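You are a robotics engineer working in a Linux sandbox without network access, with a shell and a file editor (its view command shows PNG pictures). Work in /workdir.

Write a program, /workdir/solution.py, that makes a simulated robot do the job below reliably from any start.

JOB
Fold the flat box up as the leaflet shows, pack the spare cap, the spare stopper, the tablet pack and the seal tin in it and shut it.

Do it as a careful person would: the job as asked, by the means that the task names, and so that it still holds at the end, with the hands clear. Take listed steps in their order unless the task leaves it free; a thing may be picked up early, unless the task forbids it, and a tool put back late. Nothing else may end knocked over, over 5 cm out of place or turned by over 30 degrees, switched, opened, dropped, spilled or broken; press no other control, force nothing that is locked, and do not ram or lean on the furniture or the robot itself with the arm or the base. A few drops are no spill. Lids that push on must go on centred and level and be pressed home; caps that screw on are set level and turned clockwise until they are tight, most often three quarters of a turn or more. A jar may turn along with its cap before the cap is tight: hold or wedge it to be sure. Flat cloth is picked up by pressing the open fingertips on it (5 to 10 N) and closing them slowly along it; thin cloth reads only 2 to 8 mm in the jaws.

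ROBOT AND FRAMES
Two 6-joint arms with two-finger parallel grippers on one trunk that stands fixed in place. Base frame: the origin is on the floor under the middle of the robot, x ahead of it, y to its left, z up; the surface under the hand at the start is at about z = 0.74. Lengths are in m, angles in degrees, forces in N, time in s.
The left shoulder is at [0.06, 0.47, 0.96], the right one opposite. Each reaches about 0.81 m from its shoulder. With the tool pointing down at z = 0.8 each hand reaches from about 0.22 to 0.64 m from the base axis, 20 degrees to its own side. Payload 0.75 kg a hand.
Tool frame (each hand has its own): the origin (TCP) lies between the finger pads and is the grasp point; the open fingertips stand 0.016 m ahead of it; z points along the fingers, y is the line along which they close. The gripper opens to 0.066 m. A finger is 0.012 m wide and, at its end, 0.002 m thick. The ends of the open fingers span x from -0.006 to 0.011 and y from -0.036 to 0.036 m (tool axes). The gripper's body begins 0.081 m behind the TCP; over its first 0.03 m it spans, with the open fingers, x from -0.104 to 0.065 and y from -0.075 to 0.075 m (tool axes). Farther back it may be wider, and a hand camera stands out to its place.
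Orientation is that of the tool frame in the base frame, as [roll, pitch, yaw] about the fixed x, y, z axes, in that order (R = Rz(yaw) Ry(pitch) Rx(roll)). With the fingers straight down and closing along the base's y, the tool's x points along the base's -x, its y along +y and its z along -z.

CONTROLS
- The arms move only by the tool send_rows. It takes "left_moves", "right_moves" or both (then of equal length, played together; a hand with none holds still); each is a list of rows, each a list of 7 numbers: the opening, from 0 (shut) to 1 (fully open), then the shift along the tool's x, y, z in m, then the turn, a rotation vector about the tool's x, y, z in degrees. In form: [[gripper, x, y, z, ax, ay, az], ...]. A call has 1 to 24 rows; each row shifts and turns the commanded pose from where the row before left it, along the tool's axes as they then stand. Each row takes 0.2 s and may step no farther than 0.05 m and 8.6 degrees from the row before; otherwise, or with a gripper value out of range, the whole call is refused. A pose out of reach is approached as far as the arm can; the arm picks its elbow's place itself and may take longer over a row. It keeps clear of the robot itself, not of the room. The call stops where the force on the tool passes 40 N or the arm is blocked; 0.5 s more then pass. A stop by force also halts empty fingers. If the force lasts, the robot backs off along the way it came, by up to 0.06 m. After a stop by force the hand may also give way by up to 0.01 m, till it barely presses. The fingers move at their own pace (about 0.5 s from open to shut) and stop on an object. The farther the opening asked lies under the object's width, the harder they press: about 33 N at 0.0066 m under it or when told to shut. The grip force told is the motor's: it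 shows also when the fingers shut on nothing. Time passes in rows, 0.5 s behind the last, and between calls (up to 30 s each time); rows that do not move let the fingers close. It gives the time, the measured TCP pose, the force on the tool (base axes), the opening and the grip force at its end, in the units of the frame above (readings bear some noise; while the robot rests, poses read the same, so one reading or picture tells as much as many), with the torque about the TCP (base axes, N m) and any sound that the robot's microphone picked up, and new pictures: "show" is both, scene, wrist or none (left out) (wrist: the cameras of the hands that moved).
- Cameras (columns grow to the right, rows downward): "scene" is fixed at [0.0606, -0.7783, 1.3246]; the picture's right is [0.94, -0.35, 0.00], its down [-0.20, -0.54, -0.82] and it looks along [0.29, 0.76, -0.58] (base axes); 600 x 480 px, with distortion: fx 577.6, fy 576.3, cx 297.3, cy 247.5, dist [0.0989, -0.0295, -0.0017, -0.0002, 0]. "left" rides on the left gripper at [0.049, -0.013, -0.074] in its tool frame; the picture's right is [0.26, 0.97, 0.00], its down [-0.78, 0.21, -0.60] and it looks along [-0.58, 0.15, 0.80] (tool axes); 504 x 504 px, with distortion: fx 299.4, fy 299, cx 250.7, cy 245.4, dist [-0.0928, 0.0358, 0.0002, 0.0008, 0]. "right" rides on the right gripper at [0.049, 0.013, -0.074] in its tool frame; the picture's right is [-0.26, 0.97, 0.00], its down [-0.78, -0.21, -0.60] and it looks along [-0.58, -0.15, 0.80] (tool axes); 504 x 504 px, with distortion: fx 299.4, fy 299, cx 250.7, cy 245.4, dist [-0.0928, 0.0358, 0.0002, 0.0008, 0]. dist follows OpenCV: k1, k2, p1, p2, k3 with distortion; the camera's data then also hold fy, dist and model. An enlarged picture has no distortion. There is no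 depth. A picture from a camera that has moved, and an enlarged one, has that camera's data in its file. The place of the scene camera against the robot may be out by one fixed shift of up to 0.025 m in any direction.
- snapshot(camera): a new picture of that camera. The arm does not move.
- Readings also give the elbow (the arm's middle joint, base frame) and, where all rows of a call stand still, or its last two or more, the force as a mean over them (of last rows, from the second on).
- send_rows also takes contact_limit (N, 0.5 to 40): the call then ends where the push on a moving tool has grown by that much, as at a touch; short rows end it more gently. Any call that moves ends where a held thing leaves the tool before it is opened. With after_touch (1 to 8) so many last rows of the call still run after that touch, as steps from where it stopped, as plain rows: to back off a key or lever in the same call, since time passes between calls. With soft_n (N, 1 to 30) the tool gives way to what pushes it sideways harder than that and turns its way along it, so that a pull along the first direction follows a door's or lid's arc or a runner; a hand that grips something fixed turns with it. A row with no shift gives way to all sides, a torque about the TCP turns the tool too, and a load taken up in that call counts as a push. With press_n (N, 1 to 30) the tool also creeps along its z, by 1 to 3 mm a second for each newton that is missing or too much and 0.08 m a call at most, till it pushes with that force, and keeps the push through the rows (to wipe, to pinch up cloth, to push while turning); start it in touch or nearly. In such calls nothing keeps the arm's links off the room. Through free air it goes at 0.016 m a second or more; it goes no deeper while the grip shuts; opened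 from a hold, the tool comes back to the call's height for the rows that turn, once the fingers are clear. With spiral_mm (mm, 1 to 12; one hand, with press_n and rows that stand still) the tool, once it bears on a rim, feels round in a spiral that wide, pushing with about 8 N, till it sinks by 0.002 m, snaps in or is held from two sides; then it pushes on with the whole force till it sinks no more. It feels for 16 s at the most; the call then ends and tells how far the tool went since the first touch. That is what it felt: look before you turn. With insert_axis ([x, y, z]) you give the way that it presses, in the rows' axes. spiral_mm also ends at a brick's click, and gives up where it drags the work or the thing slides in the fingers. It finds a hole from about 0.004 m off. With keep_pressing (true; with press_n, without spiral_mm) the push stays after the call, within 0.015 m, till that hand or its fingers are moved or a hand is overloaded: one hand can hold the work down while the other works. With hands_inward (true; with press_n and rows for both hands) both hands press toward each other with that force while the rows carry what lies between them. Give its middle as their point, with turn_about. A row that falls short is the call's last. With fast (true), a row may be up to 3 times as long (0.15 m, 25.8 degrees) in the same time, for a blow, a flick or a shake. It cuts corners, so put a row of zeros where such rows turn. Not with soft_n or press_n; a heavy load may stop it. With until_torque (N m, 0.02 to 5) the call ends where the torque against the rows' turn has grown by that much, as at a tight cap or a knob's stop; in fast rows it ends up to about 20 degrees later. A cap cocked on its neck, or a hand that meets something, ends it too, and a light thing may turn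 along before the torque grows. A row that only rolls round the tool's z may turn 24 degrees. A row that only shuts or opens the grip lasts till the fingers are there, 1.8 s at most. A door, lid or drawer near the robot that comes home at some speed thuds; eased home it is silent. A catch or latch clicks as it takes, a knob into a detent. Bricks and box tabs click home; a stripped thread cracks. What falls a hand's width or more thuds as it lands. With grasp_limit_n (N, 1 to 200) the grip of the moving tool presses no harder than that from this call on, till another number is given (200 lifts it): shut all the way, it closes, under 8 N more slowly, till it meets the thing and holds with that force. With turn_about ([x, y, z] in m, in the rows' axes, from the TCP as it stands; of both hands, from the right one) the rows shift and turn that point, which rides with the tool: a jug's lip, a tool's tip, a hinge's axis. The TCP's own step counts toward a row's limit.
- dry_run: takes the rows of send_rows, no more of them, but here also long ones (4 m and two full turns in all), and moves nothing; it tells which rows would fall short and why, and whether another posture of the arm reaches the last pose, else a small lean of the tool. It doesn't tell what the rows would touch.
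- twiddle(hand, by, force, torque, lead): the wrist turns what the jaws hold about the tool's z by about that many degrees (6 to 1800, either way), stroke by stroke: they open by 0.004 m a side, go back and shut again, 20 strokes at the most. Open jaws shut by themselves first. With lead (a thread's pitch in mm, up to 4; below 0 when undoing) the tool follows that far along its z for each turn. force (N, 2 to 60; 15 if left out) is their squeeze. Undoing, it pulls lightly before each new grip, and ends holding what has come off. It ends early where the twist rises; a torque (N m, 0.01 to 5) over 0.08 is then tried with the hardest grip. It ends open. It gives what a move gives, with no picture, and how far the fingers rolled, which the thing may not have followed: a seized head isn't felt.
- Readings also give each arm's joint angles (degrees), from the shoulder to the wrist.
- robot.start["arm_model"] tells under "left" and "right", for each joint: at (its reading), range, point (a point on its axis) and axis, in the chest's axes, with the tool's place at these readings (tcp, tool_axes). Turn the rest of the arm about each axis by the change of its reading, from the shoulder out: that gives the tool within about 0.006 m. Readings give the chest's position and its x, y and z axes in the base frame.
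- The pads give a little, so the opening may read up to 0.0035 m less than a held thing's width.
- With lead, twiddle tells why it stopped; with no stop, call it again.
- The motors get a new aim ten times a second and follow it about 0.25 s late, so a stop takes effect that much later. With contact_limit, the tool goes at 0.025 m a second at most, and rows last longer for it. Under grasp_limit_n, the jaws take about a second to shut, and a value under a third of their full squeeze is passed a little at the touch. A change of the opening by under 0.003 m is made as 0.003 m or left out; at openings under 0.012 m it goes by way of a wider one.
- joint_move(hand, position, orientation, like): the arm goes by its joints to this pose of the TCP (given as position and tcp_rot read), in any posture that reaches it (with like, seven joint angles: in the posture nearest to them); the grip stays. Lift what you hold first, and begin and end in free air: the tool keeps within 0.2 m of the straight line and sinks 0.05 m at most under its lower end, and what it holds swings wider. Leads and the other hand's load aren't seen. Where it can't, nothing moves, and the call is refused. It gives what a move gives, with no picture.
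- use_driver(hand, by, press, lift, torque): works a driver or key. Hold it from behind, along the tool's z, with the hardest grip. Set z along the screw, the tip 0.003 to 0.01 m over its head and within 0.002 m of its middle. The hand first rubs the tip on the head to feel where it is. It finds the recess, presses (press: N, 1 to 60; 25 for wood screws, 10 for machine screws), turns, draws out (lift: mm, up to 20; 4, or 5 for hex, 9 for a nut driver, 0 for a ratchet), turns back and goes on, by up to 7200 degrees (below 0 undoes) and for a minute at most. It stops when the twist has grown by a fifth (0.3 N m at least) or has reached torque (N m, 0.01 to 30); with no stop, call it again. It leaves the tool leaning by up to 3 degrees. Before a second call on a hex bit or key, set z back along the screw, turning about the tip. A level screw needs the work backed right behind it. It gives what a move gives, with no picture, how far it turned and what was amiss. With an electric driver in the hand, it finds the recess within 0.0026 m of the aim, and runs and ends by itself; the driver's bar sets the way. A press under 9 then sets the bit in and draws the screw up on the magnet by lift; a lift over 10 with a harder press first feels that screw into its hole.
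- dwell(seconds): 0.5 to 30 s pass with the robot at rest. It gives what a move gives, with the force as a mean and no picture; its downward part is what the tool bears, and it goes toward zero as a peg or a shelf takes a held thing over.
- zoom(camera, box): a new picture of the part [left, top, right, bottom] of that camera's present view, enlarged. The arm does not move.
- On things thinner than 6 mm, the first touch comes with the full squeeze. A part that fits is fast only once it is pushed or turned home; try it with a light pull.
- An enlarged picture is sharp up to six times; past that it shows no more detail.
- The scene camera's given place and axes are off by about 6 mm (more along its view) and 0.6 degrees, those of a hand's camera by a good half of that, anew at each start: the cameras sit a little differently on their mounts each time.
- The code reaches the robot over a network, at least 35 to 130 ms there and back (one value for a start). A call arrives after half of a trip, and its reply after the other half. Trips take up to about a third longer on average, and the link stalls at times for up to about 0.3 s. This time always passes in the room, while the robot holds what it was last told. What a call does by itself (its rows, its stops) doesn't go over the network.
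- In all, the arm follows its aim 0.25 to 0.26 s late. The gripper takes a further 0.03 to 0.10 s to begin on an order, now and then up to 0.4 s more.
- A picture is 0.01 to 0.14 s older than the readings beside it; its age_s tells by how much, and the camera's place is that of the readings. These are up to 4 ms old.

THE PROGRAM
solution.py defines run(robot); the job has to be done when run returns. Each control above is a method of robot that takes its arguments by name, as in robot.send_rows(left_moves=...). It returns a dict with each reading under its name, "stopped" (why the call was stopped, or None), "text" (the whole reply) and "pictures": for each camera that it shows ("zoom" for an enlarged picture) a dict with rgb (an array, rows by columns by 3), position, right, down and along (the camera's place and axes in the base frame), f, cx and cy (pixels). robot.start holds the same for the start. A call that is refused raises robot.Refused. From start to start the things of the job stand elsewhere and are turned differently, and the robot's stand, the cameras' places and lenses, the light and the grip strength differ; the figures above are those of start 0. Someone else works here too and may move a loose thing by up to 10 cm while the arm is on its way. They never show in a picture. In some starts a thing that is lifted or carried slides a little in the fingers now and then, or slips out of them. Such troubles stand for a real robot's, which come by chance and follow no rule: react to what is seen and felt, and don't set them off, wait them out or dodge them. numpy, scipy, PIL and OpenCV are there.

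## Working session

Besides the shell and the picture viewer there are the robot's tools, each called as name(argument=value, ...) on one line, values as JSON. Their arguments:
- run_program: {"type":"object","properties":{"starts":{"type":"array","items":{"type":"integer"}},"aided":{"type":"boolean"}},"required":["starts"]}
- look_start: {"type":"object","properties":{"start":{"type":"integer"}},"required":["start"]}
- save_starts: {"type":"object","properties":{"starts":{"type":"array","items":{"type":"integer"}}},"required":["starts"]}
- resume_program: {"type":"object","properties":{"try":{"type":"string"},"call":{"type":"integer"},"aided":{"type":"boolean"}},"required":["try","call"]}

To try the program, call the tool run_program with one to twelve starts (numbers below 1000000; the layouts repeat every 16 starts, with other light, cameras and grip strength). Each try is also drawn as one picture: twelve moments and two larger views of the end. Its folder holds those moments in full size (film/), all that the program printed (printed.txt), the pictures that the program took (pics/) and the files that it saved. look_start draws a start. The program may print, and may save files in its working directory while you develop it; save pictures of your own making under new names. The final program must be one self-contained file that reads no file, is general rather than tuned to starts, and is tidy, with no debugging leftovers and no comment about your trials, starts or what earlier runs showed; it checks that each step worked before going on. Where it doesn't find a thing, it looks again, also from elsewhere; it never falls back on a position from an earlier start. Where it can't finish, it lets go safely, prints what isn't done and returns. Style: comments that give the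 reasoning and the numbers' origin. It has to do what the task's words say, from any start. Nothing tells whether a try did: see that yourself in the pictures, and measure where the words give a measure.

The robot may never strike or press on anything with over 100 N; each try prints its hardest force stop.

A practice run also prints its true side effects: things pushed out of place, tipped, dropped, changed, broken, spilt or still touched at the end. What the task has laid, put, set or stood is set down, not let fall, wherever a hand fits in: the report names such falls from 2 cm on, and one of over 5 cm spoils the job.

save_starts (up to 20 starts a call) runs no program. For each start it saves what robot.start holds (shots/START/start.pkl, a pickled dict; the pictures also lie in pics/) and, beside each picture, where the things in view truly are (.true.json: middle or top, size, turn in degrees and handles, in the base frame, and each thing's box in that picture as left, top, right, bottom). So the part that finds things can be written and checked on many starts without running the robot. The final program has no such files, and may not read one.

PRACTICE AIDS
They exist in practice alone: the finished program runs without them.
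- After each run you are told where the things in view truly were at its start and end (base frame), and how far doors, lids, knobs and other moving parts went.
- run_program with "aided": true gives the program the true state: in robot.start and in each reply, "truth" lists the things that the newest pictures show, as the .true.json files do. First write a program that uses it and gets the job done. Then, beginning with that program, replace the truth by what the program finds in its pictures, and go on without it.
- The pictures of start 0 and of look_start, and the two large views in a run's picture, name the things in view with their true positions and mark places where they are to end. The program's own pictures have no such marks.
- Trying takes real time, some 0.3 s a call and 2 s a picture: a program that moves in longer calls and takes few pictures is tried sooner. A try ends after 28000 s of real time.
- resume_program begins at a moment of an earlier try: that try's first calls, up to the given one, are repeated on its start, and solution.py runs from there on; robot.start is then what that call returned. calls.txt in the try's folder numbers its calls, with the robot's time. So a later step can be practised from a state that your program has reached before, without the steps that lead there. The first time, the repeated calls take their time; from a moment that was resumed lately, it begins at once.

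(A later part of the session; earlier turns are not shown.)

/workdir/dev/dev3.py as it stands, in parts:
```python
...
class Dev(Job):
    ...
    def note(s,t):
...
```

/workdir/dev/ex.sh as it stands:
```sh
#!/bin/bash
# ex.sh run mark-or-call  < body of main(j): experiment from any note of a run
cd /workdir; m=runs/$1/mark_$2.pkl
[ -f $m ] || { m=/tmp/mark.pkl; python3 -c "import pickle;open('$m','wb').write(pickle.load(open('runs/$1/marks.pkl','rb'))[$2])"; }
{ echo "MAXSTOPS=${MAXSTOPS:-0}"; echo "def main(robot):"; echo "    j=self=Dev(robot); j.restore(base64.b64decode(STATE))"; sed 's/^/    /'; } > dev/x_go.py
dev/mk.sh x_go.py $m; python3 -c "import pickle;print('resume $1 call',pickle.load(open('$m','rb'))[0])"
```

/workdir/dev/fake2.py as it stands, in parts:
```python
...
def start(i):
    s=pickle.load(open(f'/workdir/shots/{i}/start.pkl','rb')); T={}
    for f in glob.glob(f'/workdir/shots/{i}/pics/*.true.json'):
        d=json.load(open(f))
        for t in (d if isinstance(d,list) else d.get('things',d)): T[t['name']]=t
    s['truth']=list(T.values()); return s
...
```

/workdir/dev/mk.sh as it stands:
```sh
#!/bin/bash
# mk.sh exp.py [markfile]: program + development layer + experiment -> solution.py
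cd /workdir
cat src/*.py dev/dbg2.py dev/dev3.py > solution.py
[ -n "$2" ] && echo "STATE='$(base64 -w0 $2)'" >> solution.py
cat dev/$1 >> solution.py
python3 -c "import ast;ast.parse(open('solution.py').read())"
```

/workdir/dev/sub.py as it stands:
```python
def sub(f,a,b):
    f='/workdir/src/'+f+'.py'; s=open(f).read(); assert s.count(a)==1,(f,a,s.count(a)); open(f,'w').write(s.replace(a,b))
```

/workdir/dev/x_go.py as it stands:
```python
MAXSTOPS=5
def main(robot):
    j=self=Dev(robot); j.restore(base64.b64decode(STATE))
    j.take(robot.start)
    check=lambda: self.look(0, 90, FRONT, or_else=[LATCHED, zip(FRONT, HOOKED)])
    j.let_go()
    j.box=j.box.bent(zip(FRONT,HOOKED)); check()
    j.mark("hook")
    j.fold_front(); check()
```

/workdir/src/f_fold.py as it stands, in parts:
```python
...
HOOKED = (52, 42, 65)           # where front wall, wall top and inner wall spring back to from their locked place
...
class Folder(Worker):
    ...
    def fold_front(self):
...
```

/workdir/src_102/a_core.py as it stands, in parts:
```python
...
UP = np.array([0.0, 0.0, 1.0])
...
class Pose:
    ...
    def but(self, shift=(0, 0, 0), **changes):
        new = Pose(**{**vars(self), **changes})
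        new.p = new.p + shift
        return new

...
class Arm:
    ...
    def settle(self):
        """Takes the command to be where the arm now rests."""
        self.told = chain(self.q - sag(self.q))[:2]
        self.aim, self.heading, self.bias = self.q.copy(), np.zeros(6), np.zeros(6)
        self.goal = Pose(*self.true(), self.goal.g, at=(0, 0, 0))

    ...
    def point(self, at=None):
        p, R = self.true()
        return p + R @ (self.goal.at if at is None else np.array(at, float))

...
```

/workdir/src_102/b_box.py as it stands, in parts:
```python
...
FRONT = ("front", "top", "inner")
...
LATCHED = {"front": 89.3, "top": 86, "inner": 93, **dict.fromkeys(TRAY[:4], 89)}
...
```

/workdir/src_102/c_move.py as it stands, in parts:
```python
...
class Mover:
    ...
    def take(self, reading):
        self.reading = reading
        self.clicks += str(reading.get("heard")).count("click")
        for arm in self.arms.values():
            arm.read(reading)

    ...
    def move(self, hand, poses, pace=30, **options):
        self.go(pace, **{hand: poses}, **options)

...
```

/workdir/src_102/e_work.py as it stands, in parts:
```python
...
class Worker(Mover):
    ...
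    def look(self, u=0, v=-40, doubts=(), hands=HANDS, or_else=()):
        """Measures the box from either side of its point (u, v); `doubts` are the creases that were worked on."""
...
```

```bash
cd /workdir; cat $(ls -d runs/* | tail -1)/log.txt | sed -E 's/ r -[0-9].*//' | cut -c1-170 | head -30
```

```text
338 LOOK [426.6  12.8] -0.8 front=51 top=46(42) inner=74(44)
MARK hook 338
342 clamped | front=51 top=42 inner=44 sideN=92 frontEN=89 backEN=88 sideF=78 frontEF=84 backEF=85 | d -6,-2 1 |
345 hooked | front=91 top=44 inner=50 sideF=82 frontEF=114 | d -4,-1 1 | l 41,35,47 e 3,-4,5 F -9,13,2 w38
346 (89, 92, 45) | top=48 inner=71 frontEN=101 sideF=92 frontEF=109 | d -4,-1 1 | l 41,40,34 e 3,-4,13 F -8,2,15 w39
347 (90, 92, 60) | top=40 inner=80 | d -4,-0 1 | l 41,42,33 e 3,-8,17 F -4,-2,16 w34
348 pinched | frontEF=108 | d -4,-0 1 | l 41,58,32 e 3,-11,15 F 2,-4,11 w33
355 ('pressed', 0) | top=56 inner=82 sideN=86 frontEN=94 frontEF=99 | d -2,2 1 | l 43,64,27 e 5,-5,10 F 8,-7,9 w26
357 ('opened', 0) | top=97 inner=57 sideN=90 sideF=90 frontEF=92 | d -3,1 -0 | l 42,66,27 e 4,-3,10 F -2,2,1 w17
359 lowered | top=94 inner=63 frontEN=90 frontEF=90 | d -3,1 -0 | l 42,67,22 e 4,-2,5 F -1,2,17 w18
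362 standing |  | d -3,1 -0 | l 42,67,22 e 4,-2,5 F -1,-0,17 w17
365 eased |  | d -3,1 -0 | l 42,67,22 e 4,-2,5 F -4,4,16 w18
366 ('pressed', 0) |  | d -3,-0 -0 | l 42,67,22 e 4,-2,5 F -3,1,15 w18
368 ('opened', 0) | top=96 | d -3,-0 -0 | l 42,67,22 e 4,-2,5 F -0,1,-0 w18
370 lowered | front=89 top=94 | d -3,-0 -0 | l 42,67,22 e 4,-2,5 F 7,-7,24 w17
373 standing |  | d -3,-0 -0 | l 42,67,22 e 4,-2,5 F 7,-5,25 w17
376 eased | inner=65 | d -3,-0 -0 | l 42,67,22 e 4,-2,5 F 4,-3,23 w17
377 ('pressed', 0) |  | d -3,-0 -0 | l 42,67,22 e 4,-2,5 F 3,-3,22 w17
379 ('opened', 0) | inner=63 | d -3,-0 -0 | l 42,67,22 e 4,-2,5 F 0,-0,0 w18
381 lowered | top=96 | d -2,1 1 | l 41,66,15 e 3,-3,-2 F -3,4,22 w20
384 standing |  | d -3,1 1 | l 41,66,15 e 3,-3,-2 F -2,4,23 w20
387 eased | top=93 inner=67 | d -3,1 1 | l 41,66,14 e 3,-3,-3 F 11,-8,25 w20
388 ('pressed', 0) |  | d -3,1 1 | l 41,66,14 e 3,-3,-3 F 9,-6,24 w20
390 ('opened', 0) |  | d -3,1 1 | l 40,66,14 e 2,-3,-3 F -2,2,21 w20
394 standing | inner=69 | d -3,1 1 | l 40,66,12 e 2,-3,-5 F 10,-9,24 w20
397 eased | top=89 inner=72 | d -3,1 1 | l 39,67,12 e 1,-2,-5 F 7,-5,24 w20
398 ('pressed', 0) |  | d -3,1 1 | l 39,67,12 e 1,-2,-5 F 6,-4,22 w20
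400 ('opened', 0) |  | d -3,1 1 | l 39,67,12 e 1,-2,-5 F 0,-1,0 w20
404 standing |  | d -3,1 1 | l 39,67,12 e 1,-2,-5 F 1,-1,1 w19
407 eased | top=84 inner=79 sideN=89 sideF=89 | d -3,1 1 | l 39,67,12 e 1,-2,-5 F -4,4,-0 w18
```

```bash
cd /workdir
cd dev; python3 - <<'E'
from sub import sub
sub('f_fold','''            # A hand that a caught ear has held up stays up, where its pinch would not draw the tabs in.
            if left.point()[2] > pinch.p[2] + 3:
                left.settle()
                self.move("left", pinch.but(g=18), 4, rest=1)
                self.note("lowered")
''','''            # A hand that a caught ear has held up is wedged on the sloping wall, too high to draw the tabs in.
            if left.point()[2] > pinch.p[2] + 3:
                self.move("left", [pinch.but(up * UP, g=32) for up in (3, 0)], 4, rest=2)
                self.note("lowered")
''')
sub('f_fold','''        self.move("left", [start.but(3.5 * UP), outer((0, 0, 0), 48, radius=34).but(3.5 * UP)], 5)
''','''        # A light press keeps the fingertip on the table, whatever the calibration has left over.
        self.move("left", [p.but(3.5 * UP, push=-2 * UP) for p in (start, outer((0, 0, 0), 48, radius=34))], 5)
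''')
E
cd ..; MAXSTOPS=5 dev/ex.sh 112_start149 hook <<'E'
j.take(robot.start)
check=lambda: self.look(0, 90, FRONT, or_else=[LATCHED, zip(FRONT, HOOKED)])
j.fold_front(); check()
E
```

```text
resume 112_start149 call 338
```

resume_program(try="112_start149", call=338, aided=true)

```text
start 149: the program ran to its end; ended at 845 s after 26 calls; force stops 0; side effects: none; picture: runs/113_start149/film.png
truly, at the start (base frame, m): flat box middle [0.477, 0.079, 0.741], turned 177.0 degrees; spare cap middle [0.576, 0.312, 0.752], turned -142.0 degrees; flat box inside top [0.476, 0.078, 0.743], turned 177.0 degrees; spare stopper middle [0.334, 0.334, 0.753], turned -81.0 degrees; tablet pack middle [0.359, -0.299, 0.75], turned -102.0 degrees; seal tin middle [0.286, -0.188, 0.749], turned 53.0 degrees; flat box right front ear middle [0.368, 0.182, 0.741], turned to -0.0 degrees (shut 90.0, open 0.0); flat box inner wall middle [0.483, 0.224, 0.741], turned to 0.0 degrees (shut 90.0, open 0.0); flat box wall top middle [0.482, 0.2, 0.741], turned to -0.0 degrees (shut 90.0, open 0.0); flat box front wall middle [0.481, 0.175, 0.741], turned to -0.0 degrees (shut 90.0, open 0.0); flat box right side middle [0.363, 0.085, 0.741], turned to 0.0 degrees (shut 90.0, open 0.0); flat box right back ear middle [0.359, -0.01, 0.741], turned to 0.0 degrees (shut 90.0, open 0.0); flat box right lid wing middle [0.364, -0.105, 0.741], turned to 0.0 degrees (shut 90.0, open 0.0); flat box left front ear middle [0.594, 0.172, 0.741], turned to -0.0 degrees (shut 90.0, open 0.0); flat box back wall middle [0.472, -0.016, 0.741], turned to -0.0 degrees (shut 90.0, open 0.0); flat box lid middle [0.468, -0.107, 0.741], turned to 0.0 degrees (shut 90.0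, open 0.0)
truly, at the end (base frame, m): flat box middle [0.421, 0.001, 0.742], turned 180.0 degrees; spare cap middle [0.553, 0.43, 0.752], turned -127.0 degrees; flat box inside top [0.421, -0.001, 0.743], turned 180.0 degrees; spare stopper middle [0.335, 0.432, 0.753], turned -65.0 degrees; tablet pack middle [0.354, -0.437, 0.75], turned 180.0 degrees; seal tin middle [0.478, -0.437, 0.749], turned 8.0 degrees; flat box wall top middle [0.422, 0.072, 0.785], turned to 87.8 degrees (shut 90.0, open 0.0); flat box left back ear middle [0.488, -0.072, 0.763], turned to 85.3 degrees (shut 90.0, open 0.0); flat box right back ear middle [0.353, -0.07, 0.763], turned to 88.0 degrees (shut 90.0, open 0.0); flat box left side middle [0.513, 0.0, 0.763], turned to 89.1 degrees (shut 90.0, open 0.0); flat box right side middle [0.329, 0.002, 0.763], turned to 89.1 degrees (shut 90.0, open 0.0); flat box inner wall middle [0.422, 0.068, 0.764], turned to 91.2 degrees (shut 90.0, open 0.0); flat box front wall middle [0.422, 0.076, 0.763], turned to 89.3 degrees (shut 90.0, open 0.0); flat box back wall middle [0.42, -0.095, 0.742], turned to -0.0 degrees (shut 90.0, open 0.0); flat box right front ear middle [0.357, 0.073, 0.763], turned to 89.5 degrees (shut 90.0, open 0.0); flat box lid middle [0.42, -0.185, 0.741], turned to 0.0 degrees (shut 90.0, open 0.0)
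truly, parts that move: flat box right front ear turns from 90 (shut) to 0 (open) degrees: -0 at the start, -0 to 116.4 on the way, 89.5 at the end; flat box inner wall turns from 90 (shut) to 0 (open) degrees: 0 at the start, 0 to 113 on the way, 91.2 at the end; flat box wall top turns from 90 (shut) to 0 (open) degrees: -0 at the start, -0 to 87.8 on the way, 87.8 at the end; flat box front wall turns from 90 (shut) to 0 (open) degrees: -0 at the start, -0 to 91.8 on the way, 89.3 at the end; flat box right side turns from 90 (shut) to 0 (open) degrees: 0 at the start, 0 to 92.2 on the way, 89.1 at the end; flat box right back ear turns from 90 (shut) to 0 (open) degrees: 0 at the start, 0 to 88 on the way, 88 at the end; flat box right lid wing turns from 90 (shut) to 0 (open) degrees: 0 at the start, 0 to 0.2 on the way, 0.2 at the end; flat box left front ear turns from 90 (shut) to 0 (open) degrees: -0 at the start, -0 to 113.8 on the way, 89.5 at the end
```

```bash
cd /workdir; cat $(ls -d runs/* | tail -1)/log.txt | sed -E 's/ r -[0-9].*//' | cut -c1-170 | head -36
```

```text
342 clamped | front=51 top=42 inner=44 sideN=92 frontEN=89 backEN=88 sideF=78 frontEF=84 backEF=85 | d -6,-1 1 |
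345 hooked | front=91 top=44 inner=49 sideF=81 frontEF=112 | d -5,-1 1 | l 41,35,48 e 3,-3,6 F -9,11,3 w38
346 (89, 92, 45) | top=42 inner=55 frontEN=116 sideF=83 frontEF=114 | d -5,-1 1 | l 41,36,45 e 3,-8,23 F -9,5,21 w39
347 (90, 92, 60) | top=48 inner=83 frontEN=102 sideF=85 frontEF=94 | d -5,-0 1 | l 41,45,28 e 3,-6,13 F 5,-9,13 w31
348 pinched |  | d -5,-0 1 | l 41,60,27 e 3,-9,10 F 10,-11,8 w29
   SOUND 355 heard click, click
355 ('pressed', 2) | top=79 inner=101 sideN=89 frontEN=90 sideF=89 frontEF=90 | d -4,-3 1 | l 41,67,22 e 3,-2,5 F 1,0,3 w9
357 ('opened', 2) | top=84 inner=94 | d -3,-4 1 | l 40,67,21 e 2,-2,4 F -0,1,2 w18
364 LOOK [421.6   6.3] 0.1 front=91 top=88 inner=94(91)
```

```bash
cd /workdir; MAXSTOPS=5 dev/ex.sh 107_start139 hook <<'E'
j.take(robot.start)
check=lambda: self.look(0, 90, FRONT, or_else=[LATCHED, zip(FRONT, HOOKED)])
j.fold_front(); check()
E
```

```text
resume 107_start139 call 346
```

resume_program(try="107_start139", call=346, aided=true)

```text
start 139: the program ran to its end; ended at 1008 s after 101 calls; force stops 0; side effects: none; picture: runs/114_start139/film.png
truly, at the start (base frame, m): flat box middle [0.335, -0.06, 0.741], turned 144.0 degrees; spare cap middle [0.437, 0.304, 0.752], turned -21.0 degrees; flat box inside top [0.334, -0.061, 0.743], turned 144.0 degrees; spare stopper middle [0.473, 0.177, 0.753], turned 8.0 degrees; tablet pack middle [0.52, -0.399, 0.75], turned 26.0 degrees; seal tin middle [0.303, -0.39, 0.749], turned -85.0 degrees; flat box right front ear middle [0.301, 0.086, 0.741], turned to -0.0 degrees (shut 90.0, open 0.0); flat box wall top middle [0.406, 0.038, 0.741], turned to -0.0 degrees (shut 90.0, open 0.0); flat box inner wall middle [0.42, 0.057, 0.741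], turned to 0.0 degrees (shut 90.0, open 0.0); flat box front wall middle [0.391, 0.018, 0.741], turned to -0.0 degrees (shut 90.0, open 0.0); flat box right side middle [0.243, 0.007, 0.741], turned to 0.0 degrees (shut 90.0, open 0.0); flat box left back ear middle [0.37, -0.203, 0.741], turned to 0.0 degrees (shut 90.0, open 0.0); flat box left lid wing middle [0.307, -0.273, 0.741], turned to 0.0 degrees (shut 90.0, open 0.0); flat box back wall middle [0.278, -0.137, 0.741], turned to -0.0 degrees (shut 90.0, open 0.0); flat box left side middle [0.426, -0.127, 0.741], turned to 0.0 degrees (shut 90.0, open 0.0); flat box left front ear middle [0.484, -0.047, 0.741], turned to -0.0 degrees (shut 90.0, open 0.0)
truly, at the end (base frame, m): flat box middle [0.419, 0.016, 0.742], turned 178.0 degrees; spare cap middle [0.435, 0.431, 0.752], turned 8.0 degrees; flat box inside top [0.419, 0.014, 0.743], turned 178.0 degrees; spare stopper middle [0.536, 0.429, 0.753], turned 37.0 degrees; tablet pack middle [0.52, -0.441, 0.75], turned -3.0 degrees; seal tin middle [0.303, -0.437, 0.749], turned -85.0 degrees; flat box left back ear middle [0.489, -0.059, 0.768], turned to 87.9 degrees (shut 90.0, open 0.0); flat box inner wall middle [0.423, 0.094, 0.79], turned to 51.7 degrees (shut 90.0, open 0.0); flat box right back ear middle [0.344, -0.052, 0.768], turned to 90.5 degrees (shut 90.0, open 0.0); flat box wall top middle [0.423, 0.115, 0.779], turned to 55.1 degrees (shut 90.0, open 0.0); flat box left side middle [0.515, 0.012, 0.763], turned to 78.0 degrees (shut 90.0, open 0.0); flat box right side middle [0.323, 0.02, 0.763], turned to 77.2 degrees (shut 90.0, open 0.0); flat box back wall middle [0.415, -0.08, 0.742], turned to -0.0 degrees (shut 90.0,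 open 0.0); flat box left front ear middle [0.492, 0.086, 0.768], turned to 84.5 degrees (shut 90.0, open 0.0); flat box right front ear middle [0.353, 0.091, 0.768], turned to 86.0 degrees (shut 90.0, open 0.0); flat box front wall middle [0.423, 0.103, 0.759], turned to 52.5 degrees (shut 90.0, open 0.0)
truly, parts that move: flat box right front ear turns from 90 (shut) to 0 (open) degrees: -0 at the start, -0 to 101.8 on the way, 86 at the end; flat box wall top turns from 90 (shut) to 0 (open) degrees: -0 at the start, -0 to 95.7 on the way, 55.1 at the end; flat box inner wall turns from 90 (shut) to 0 (open) degrees: 0 at the start, 0 to 91.3 on the way, 51.7 at the end; flat box front wall turns from 90 (shut) to 0 (open) degrees: -0 at the start, -0 to 91.1 on the way, 52.5 at the end; flat box right side turns from 90 (shut) to 0 (open) degrees: 0 at the start, 0 to 92.1 on the way, 77.2 at the end; flat box left back ear turns from 90 (shut) to 0 (open) degrees: 0 at the start, 0 to 88.1 on the way, 87.9 at the end; flat box left lid wing turns from 90 (shut) to 0 (open) degrees: 0 at the start, 0 to 0 on the way, 0 at the end; flat box back wall turns from 90 (shut) to 0 (open) degrees: -0 at the start, -0 to 0.2 on the way, -0 at the end
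```

```bash
cd /workdir; cat $(ls -d runs/* | tail -1)/log.txt | sed -E 's/ r -[0-9].*//' | cut -c1-170 | head -36; n=$(grep " pinched" runs/111_start151/log.txt | cut -d' ' -f1); MAXSTOPS=5 dev/ex.sh 111_start151 $n < /tmp/hook.txt
```

```text
351 clamped | front=51 top=42 inner=52 sideN=92 frontEN=89 backEN=91 sideF=78 frontEF=84 backEF=88 | d -7,-3 0 |
354 hooked | front=90 inner=54 sideF=84 frontEF=119 | d -7,-2 0 | l 40,34,46 e 2,-4,4 F -9,11,2 w39
355 (89, 92, 45) | inner=68 frontEN=102 sideF=92 | d -6,-2 0 | l 40,36,37 e 2,-8,16 F -9,3,17 w37
356 (90, 92, 60) | top=39 inner=74 frontEF=117 | d -6,-2 0 | l 41,39,37 e 3,-11,21 F -3,-1,20 w36
357 pinched | inner=77 frontEF=115 | d -6,-2 0 | l 41,55,36 e 3,-14,19 F 2,-3,16 w36
364 ('pressed', 0) | top=45 inner=74 sideN=84 frontEN=94 frontEF=109 | d -3,1 0 | l 44,58,33 e 6,-11,16 F -5,3,11 w35
366 ('opened', 0) | top=56 inner=64 frontEF=107 | d -3,1 0 | l 44,59,33 e 6,-10,16 F -1,2,0 w33
368 lowered | inner=76 sideN=86 sideF=86 frontEF=93 | d -2,2 1 | l 42,63,25 e 4,-6,8 F 4,-5,6 w32
371 standing | front=89 top=79 inner=87 sideN=88 frontEN=90 sideF=88 frontEF=90 | d -5,-2 -2 | l 42,66,23 e 4,-3,6 F -1,2,5 w14
374 eased | top=76 inner=91 | d -5,-2 -2 | l 42,66,23 e 4,-3,6 F 9,-7,8 w14
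375 ('pressed', 0) |  | d -5,-2 -2 | l 42,66,23 e 4,-3,6 F 4,-2,7 w14
377 ('opened', 0) | top=79 inner=88 | d -5,-2 -2 | l 42,66,23 e 4,-3,6 F -2,0,-0 w18
379 lowered | inner=68 | d -5,-1 -1 | l 40,65,23 e 2,-4,6 F 4,-3,5 w32
382 standing | top=89 inner=71 | d -5,-2 -1 | l 40,64,22 e 2,-5,5 F 5,-4,7 w17
385 eased | top=86 inner=75 | d -5,-2 -1 | l 40,64,22 e 2,-5,5 F -2,3,5 w16
386 ('pressed', 0) |  | d -5,-2 -1 | l 40,64,22 e 2,-5,5 F -0,1,4 w16
388 ('opened', 0) | top=89 inner=71 | d -5,-2 -1 | l 40,64,21 e 2,-5,4 F 3,-2,-0 w18
390 lowered | top=85 inner=63 | d -5,-2 -1 | l 38,64,21 e 0,-5,4 F -5,4,3 w32
393 standing | top=94 inner=65 | d -5,-2 -1 | l 38,64,20 e 0,-5,3 F -9,8,2 w18
396 eased | top=91 inner=70 | d -5,-2 -1 | l 38,65,20 e 0,-4,3 F -4,4,4 w18
397 ('pressed', 0) |  | d -5,-2 -1 | l 39,65,20 e 1,-4,3 F -4,3,4 w18
399 ('opened', 0) |  | d -4,-1 0 | l 38,65,20 e -0,-4,3 F -0,-1,0 w19
403 standing |  | d -4,-2 0 | l 38,65,20 e -0,-4,3 F 3,-3,2 w18
406 eased | top=86 inner=78 | d -4,-1 -1 | l 38,66,20 e 0,-3,3 F -4,3,1 w17
407 ('pressed', 0) |  | d -4,-2 -1 | l 38,65,20 e 0,-4,3 F 3,-2,-1 w17
409 ('opened', 0) |  | d -3,-3 -1 | l 38,64,19 e 0,-5,2 F 4,-4,-1 w18
413 standing | top=88 inner=74 | d -4,-3 -1 | l 38,64,19 e -0,-5,2 F -7,5,1 w17
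416 eased | top=83 inner=82 | d -3,-3 -1 | l 38,64,20 e 0,-5,3 F 3,-3,1 w16
417 ('pressed', 0) |  | d -4,-3 -1 | l 38,64,20 e -0,-5,3 F -7,6,0 w16
419 ('opened', 0) | top=86 inner=78 | d -4,-3 0 | l 37,64,20 e -1,-5,3 F -2,2,-0 w18
421 lowered | inner=64 | d -3,-3 0 | l 37,63,20 e -1,-6,3 F 3,-3,2 w33
424 standing | top=96 sideN=90 sideF=90 | d -3,-3 0 | l 37,64,19 e -1,-5,2 F 7,-7,6 w19
427 eased | top=92 inner=68 | d -3,-3 0 | l 38,64,19 e -0,-5,2 F 6,-4,6 w18
428 ('pressed', 0) |  | d -3,-3 0 | l 38,64,19 e -0,-5,2 F 4,-3,6 w18
430 ('opened', 0) |  | d -3,-3 0 | l 38,64,19 e -0,-5,2 F -10,9,-2 w18
434 standing | top=90 inner=71 | d -3,-3 0 | l 38,64,19 e -0,-5,2 F -8,5,1 w18
resume 111_start151 call 315
```

resume_program(try="111_start151", call=315, aided=true)

```text
start 151: the program ran to its end; ended at 1000 s after 104 calls; force stops 0; side effects: none; picture: runs/115_start151/film.png
truly, at the start (base frame, m): flat box middle [0.262, 0.054, 0.741], turned -142.0 degrees; spare cap middle [0.294, 0.502, 0.752], turned -33.0 degrees; flat box inside top [0.263, 0.052, 0.743], turned -142.0 degrees; spare stopper middle [0.512, 0.422, 0.753], turned -165.0 degrees; tablet pack middle [0.311, -0.273, 0.75], turned 162.0 degrees; seal tin middle [0.468, -0.297, 0.749], turned -6.0 degrees; flat box right back ear middle [0.232, -0.091, 0.741], turned to 0.0 degrees (shut 90.0, open 0.0); flat box back wall middle [0.321, -0.022, 0.741], turned to -0.0 degrees (shut 90.0, open 0.0); flat box left front ear middle [0.29, 0.2, 0.741], turned to -0.0 degrees (shut 90.0, open 0.0); flat box right lid wing middle [0.297, -0.159, 0.741], turned to 0.0 degrees (shut 90.0, open 0.0); flat box lid middle [0.377, -0.093, 0.741], turned to 0.0 degrees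 (shut 90.0, open 0.0); flat box left side middle [0.351, 0.124, 0.741], turned to 0.0 degrees (shut 90.0, open 0.0); flat box right side middle [0.173, -0.016, 0.741], turned to 0.0 degrees (shut 90.0, open 0.0); flat box lid flap middle [0.43, -0.16, 0.741], turned to 0.0 degrees (shut 90.0, open 0.0); flat box front wall middle [0.202, 0.129, 0.741], turned to -0.0 degrees (shut 90.0, open 0.0); flat box left back ear middle [0.409, 0.049, 0.741], turned to 0.0 degrees (shut 90.0, open 0.0)
truly, at the end (base frame, m): flat box middle [0.424, 0.039, 0.742], turned -175.0 degrees; spare cap middle [0.294, 0.502, 0.752], turned -33.0 degrees; flat box inside top [0.424, 0.037, 0.743], turned -175.0 degrees; spare stopper middle [0.514, 0.441, 0.753], turned -165.0 degrees; tablet pack middle [0.314, -0.433, 0.75], turned -180.0 degrees; seal tin middle [0.473, -0.43, 0.749], turned -21.0 degrees; flat box right back ear middle [0.358, -0.038, 0.768], turned to 88.9 degrees (shut 90.0, open 0.0); flat box wall top middle [0.415, 0.138, 0.779], turned to 50.7 degrees (shut 90.0, open 0.0); flat box inner wall middle [0.417, 0.118, 0.791], turned to 51.3 degrees (shut 90.0, open 0.0); flat box left back ear middle [0.503, -0.027, 0.768], turned to 86.1 degrees (shut 90.0, open 0.0); flat box right side middle [0.328, 0.03, 0.763], turned to 76.4 degrees (shut 90.0, open 0.0); flat box back wall middle [0.433, -0.056, 0.742], turned to 0.0 degrees (shut 90.0, open 0.0); flat box left side middle [0.52, 0.048, 0.763], turned to 77.1 degrees (shut 90.0, open 0.0); flat box right front ear middle [0.348, 0.105, 0.769], turned to 86.8 degrees (shut 90.0, open 0.0); flat box front wall middle [0.416, 0.126, 0.759], turned to 52.6 degrees (shut 90.0, open 0.0); flat box left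 front ear middle [0.487, 0.119, 0.768], turned to 83.8 degrees (shut 90.0, open 0.0)
truly, parts that move: flat box right back ear turns from 90 (shut) to 0 (open) degrees: 0 at the start, 0 to 153.7 on the way, 88.9 at the end; flat box back wall turns from 90 (shut) to 0 (open) degrees: -0 at the start, -0.1 to 0.1 on the way, 0 at the end; flat box left front ear turns from 90 (shut) to 0 (open) degrees: -0 at the start, -0.1 to 144.9 on the way, 83.8 at the end; flat box right lid wing turns from 90 (shut) to 0 (open) degrees: 0 at the start, 0 to 0.4 on the way, 0.4 at the end; flat box lid turns from 90 (shut) to 0 (open) degrees: 0 at the start, 0 to 0 on the way, 0 at the end; flat box left side turns from 90 (shut) to 0 (open) degrees: 0 at the start, 0 to 133.1 on the way, 77.1 at the end; flat box right side turns from 90 (shut) to 0 (open) degrees: 0 at the start, 0 to 132.2 on the way, 76.4 at the end; flat box lid flap turns from 90 (shut) to 0 (open) degrees: 0 at the start, 0 to 0 on the way, 0 at the end
```

```bash
cd /workdir; cat $(ls -d runs/* | tail -1)/log.txt | sed -E 's/ r -[0-9].*//' | cut -c1-170 | head -36
```

```text
325 LOOK [425.5  29.5] 2.0 front=51 top=46(42) inner=61(47)
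MARK hook 325
329 clamped | front=51 top=42 inner=47 sideN=92 frontEN=90 backEN=89 sideF=77 frontEF=84 backEF=86 | d -5,-2 1 |
332 hooked | front=89 top=46 inner=54 sideF=86 frontEF=126 | d -4,-1 1 | l 42,36,46 e 4,-2,4 F -7,10,3 w39
333 (89, 92, 45) | front=91 inner=60 frontEN=91 sideF=92 frontEF=130 | d -4,-1 1 | l 42,36,41 e 4,-8,20 F -5,1,17 w38
334 (90, 92, 60) | top=41 inner=65 | d -4,-1 1 | l 42,40,41 e 4,-11,25 F 1,-6,23 w38
335 pinched | inner=68 frontEF=125 | d -4,-1 1 | l 43,57,40 e 5,-12,23 F 1,-3,17 w37
342 ('pressed', 0) | front=89 top=45 sideN=83 frontEF=115 | d -1,2 1 | l 45,59,37 e 7,-10,20 F 3,-4,14 w36
344 ('opened', 0) | top=53 inner=61 frontEN=94 | d -1,2 1 | l 45,59,37 e 7,-10,20 F 4,-4,14 w36
346 lowered | inner=64 frontEF=112 | d -1,2 1 | l 45,60,36 e 7,-9,19 F 2,-2,15 w36
349 ('pressed', 0) | front=91 top=47 inner=74 frontEF=108 | d -1,2 1 | l 45,61,36 e 7,-8,19 F 4,-5,16 w29
351 ('opened', 0) | top=53 sideN=85 frontEF=104 | d -1,1 1 | l 45,63,35 e 7,-6,18 F 3,-4,18 w25
353 lowered | front=87 top=66 inner=76 sideN=86 frontEN=90 sideF=86 frontEF=90 | d -1,2 1 | l 40,66,24 e 2,-3,7 F 3,-2,4 w32
356 standing | top=84 inner=80 sideN=89 sideF=89 | d -1,1 1 | l 40,69,21 e 2,0,4 F -2,1,5 w16
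359 eased |  | d -1,2 1 | l 41,69,21 e 3,0,4 F -2,2,5 w16
360 ('pressed', 0) | inner=82 | d -1,2 1 | l 41,69,21 e 3,0,4 F -1,0,4 w16
362 ('opened', 0) | front=89 inner=79 | d -2,1 1 | l 40,69,20 e 2,0,3 F -1,2,3 w20
366 standing | inner=78 | d -1,2 1 | l 39,68,19 e 1,-1,2 F 3,-3,5 w17
369 eased | inner=79 | d -1,2 1 | l 39,69,19 e 1,0,2 F 6,-6,5 w17
370 ('pressed', 0) |  | d -1,2 1 | l 39,69,19 e 1,-0,2 F 5,-4,5 w17
372 ('opened', 0) |  | d -1,2 1 | l 38,69,19 e 0,-0,2 F -0,-1,3 w18
376 standing | top=86 inner=76 | d -1,2 1 | l 38,69,18 e 0,-0,1 F 5,-6,4 w17
379 eased | top=83 inner=81 | d -1,2 1 | l 38,69,19 e 0,-0,2 F -1,-0,5 w17
380 ('pressed', 0) |  | d -1,2 1 | l 38,69,18 e 0,-0,1 F 0,0,4 w17
382 ('opened', 0) | top=85 inner=79 | d -1,1 1 | l 38,69,18 e 0,-0,1 F -0,-1,3 w18
386 standing |  | d -2,1 1 | l 38,69,18 e -0,-0,1 F -0,0,4 w17
389 eased | top=82 inner=82 | d -2,1 1 | l 38,69,18 e -0,0,1 F -6,6,2 w17
390 ('pressed', 0) |  | d -2,1 1 | l 37,69,18 e -1,-0,1 F -5,4,2 w17
392 ('opened', 0) | inner=81 | d -2,1 1 | l 37,68,18 e -1,-1,1 F 0,-1,4 w18
396 standing | top=80 inner=84 frontEN=92 frontEF=91 | d -2,1 1 | l 38,68,18 e -0,-1,1 F 2,-1,2 w17
399 eased |  | d -2,1 1 | l 38,68,18 e -0,-1,1 F 0,-0,5 w16
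400 ('pressed', 0) |  | d -2,1 1 | l 38,68,18 e -0,-1,1 F 1,-1,4 w16
402 ('opened', 0) | top=82 | d -2,1 1 | l 37,69,17 e -1,-0,0 F 1,-2,2 w19
406 standing | top=80 inner=87 frontEN=90 frontEF=90 | d -2,-0 2 | l 37,69,17 e -1,-0,0 F -6,6,2 w16
409 eased | top=78 inner=90 | d -2,-0 1 | l 37,69,17 e -1,0,0 F 0,0,3 w15
410 ('pressed', 0) | top=76 inner=92 | d -2,-0 2 | l 37,69,17 e -1,-0,0 F 1,-1,2 w15
```

```bash
cd /workdir; diff -r src_102 src
ls -d runs/07[0-6]*; head -c 1500 runs/076*/log.txt | cut -c1-140
```

```text
diff -r src_102/f_fold.py src/f_fold.py
269c269,270
<         self.move("left", [start.but(3.5 * UP), outer((0, 0, 0), 48, radius=34).but(3.5 * UP)], 5)
---
>         # A light press keeps the fingertip on the table, whatever the calibration has left over.
>         self.move("left", [p.but(3.5 * UP, push=-2 * UP) for p in (start, outer((0, 0, 0), 48, radius=34))], 5)
301a303,306
>         # The soft arm lags by up to 6 mm here; a wall that curls up instead of rising holds it back by twice that.
>         left = self.arms["left"]
>         if (left.point() - left.goal.p) @ self.box.way(0, 1) > 9:
>             raise Trouble("the front wall has not come up")
319a325
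>         # Opened under the press, the fingers would drag on the base with nearly the force that stops the arm.
321c327
<         self.move("right", held, 10)
---
>         self.move("right", [held.but(g=0), held], 10)
350a357,360
>             # A hand that a caught ear has held up is wedged on the sloping wall, too high to draw the tabs in.
>             if left.point()[2] > pinch.p[2] + 3:
>                 self.move("left", [pinch.but(up * UP, g=32) for up in (3, 0)], 4, rest=2)
>                 self.note("lowered")
diff -r src_102/g_job.py src/g_job.py
30c30
<                 self.move(hand, arm.goal.slack(g=min(arm.width + 12, SPAN)), 50, rest=2)
---
>                 self.move(hand, [arm.goal.slack(), arm.goal.slack(g=min(arm.width + 12, SPAN))], 50, rest=2)
runs/070_start2
runs/071_start2
runs/072_start2
runs/073_start2
runs/074_start3
runs/074_start4
runs/074_start5
runs/074_start6
runs/074_start7
runs/074_start8
runs/075_start6
runs/076_start5
348 pinched | front=91 top=28 inner=97 sideN=92 frontEN=105 backEN=90 sideF=83 frontEF=93 backEF=87 | d 1,2 1 | l 42,61,31 e 4,-8,14 F 5,-6,
355 standing | top=40 inner=120 sideN=87 frontEN=90 sideF=87 frontEF=90 | d 5,6 1 | l 46,72,23 e 8,3,6 F 2,1,7 w16 r -60,74,51 e -0,-1,2 F 0
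358 eased | top=44 inner=123 | d 5,6 -0 | l 46,74,22 e 8,5,5 F 2,1,8 w12 r -59,74,51 e 1,-0,2 F -2,-2,2 w0
359 ('pressed', 0) | top=60 inner=119 | d 5,6 -0 | l 46,75,20 e 8,6,3 F -3,7,5 w9 r -58,73,49 e 2,-1,0 F 1,3,33 w0
361 ('opened', 0) | top=74 inner=94 sideN=88 sideF=88 | d 5,6 -0 | l 47,74,21 e 9,5,4 F 5,-5,0 w19 r -59,72,48 e 1,-2,-1 F 0,3,31 w0
365 standing |  | d 5,6 1 | l 46,75,21 e 8,6,4 F -9,9,0 w13 r -59,73,48 e 1,-2,-1 F 0,2,30 w0
368 eased | top=69 inner=111 | d 5,6 -0 | l 47,76,21 e 9,7,4 F 9,-8,5 w9 r -58,74,49 e 2,-1,0 F -1,-3,1 w0
369 ('pressed', 0) | top=74 inner=106 | d 5,6 -0 | l 47,75,20 e 9,6,3 F 6,-6,-0 w9 r -58,73,48 e 2,-2,-1 F 2,3,28 w0
   SOUND 370 heard click, click
371 ('opened', 2) | top=89 inner=92 | d 5,6 -0 | l 47,75,20 e 9,6,3 F 0,-1,1 w18 r -58,72,46 e 2,-3,-3 F 2,4,26 w0
378 LOOK [422.9   2.2] 0.0 front=90 top=88 inner=93(90)
```

```bash
cd /workdir; ls; cat dev/final.sh; wc -l src/*; diff -r src src_102 | head -150
```

```text
dev
final_081.py
final_083.py
final_102.py
pics
runs
shots
solution.py
src
src_077
src_080
src_081
src_083
src_102
start0
#!/bin/bash
cd /workdir; cat src/*.py | grep -v '^ *self\.note(.*)$' > solution.py
python3 - <<'P'
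import ast,re,collections
s=open('/workdir/solution.py').read(); t=ast.parse(s); assert 'note(' not in s
words=collections.Counter(re.findall(r'[A-Za-z_]\w*',s))
for n in ast.walk(t):
    names=[n.name] if isinstance(n,(ast.FunctionDef,ast.ClassDef)) else [a.asname or a.name for a in n.names] if isinstance(n,(ast.Import,ast.ImportFrom)) else [n.id] if isinstance(n,ast.Name) and isinstance(n.ctx,ast.Store) else [n.attr] if isinstance(n,ast.Attribute) and isinstance(n.ctx,ast.Store) else []
    for x in names:
        if words[x]<2 and x not in('run','_'): print('unused',x,n.lineno)
    if isinstance(n,ast.FunctionDef):
        loads={m.id for m in ast.walk(n) if isinstance(m,ast.Name) and isinstance(m.ctx,ast.Load)}
        for x in {m.id for m in ast.walk(n) if isinstance(m,ast.Name) and isinstance(m.ctx,ast.Store)}|{a.arg for a in n.args.args}:
            if x not in loads and x not in('_','self'): print('unused local',x,'in',n.name)
print(len(s.splitlines()),'lines; over 130:',[i+1 for i,l in enumerate(s.splitlines()) if len(l)>130])
P
     6 src/0_head.py
   241 src/a_core.py
   169 src/b_box.py
   187 src/c_move.py
   336 src/d_see.py
   295 src/e_work.py
   431 src/f_fold.py
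   145 src/f_shut.py
   107 src/g_job.py
  1917 total
diff -r src/f_fold.py src_102/f_fold.py
269,270c269
<         # A light press keeps the fingertip on the table, whatever the calibration has left over.
<         self.move("left", [p.but(3.5 * UP, push=-2 * UP) for p in (start, outer((0, 0, 0), 48, radius=34))], 5)
---
>         self.move("left", [start.but(3.5 * UP), outer((0, 0, 0), 48, radius=34).but(3.5 * UP)], 5)
303,306d301
<         # The soft arm lags by up to 6 mm here; a wall that curls up instead of rising holds it back by twice that.
<         left = self.arms["left"]
<         if (left.point() - left.goal.p) @ self.box.way(0, 1) > 9:
<             raise Trouble("the front wall has not come up")
325d319
<         # Opened under the press, the fingers would drag on the base with nearly the force that stops the arm.
327c321
<         self.move("right", [held.but(g=0), held], 10)
---
>         self.move("right", held, 10)
357,360d350
<             # A hand that a caught ear has held up is wedged on the sloping wall, too high to draw the tabs in.
<             if left.point()[2] > pinch.p[2] + 3:
<                 self.move("left", [pinch.but(up * UP, g=32) for up in (3, 0)], 4, rest=2)
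<                 self.note("lowered")
diff -r src/g_job.py src_102/g_job.py
30c30
<                 self.move(hand, [arm.goal.slack(), arm.goal.slack(g=min(arm.width + 12, SPAN))], 50, rest=2)
---
>                 self.move(hand, arm.goal.slack(g=min(arm.width + 12, SPAN)), 50, rest=2)
```

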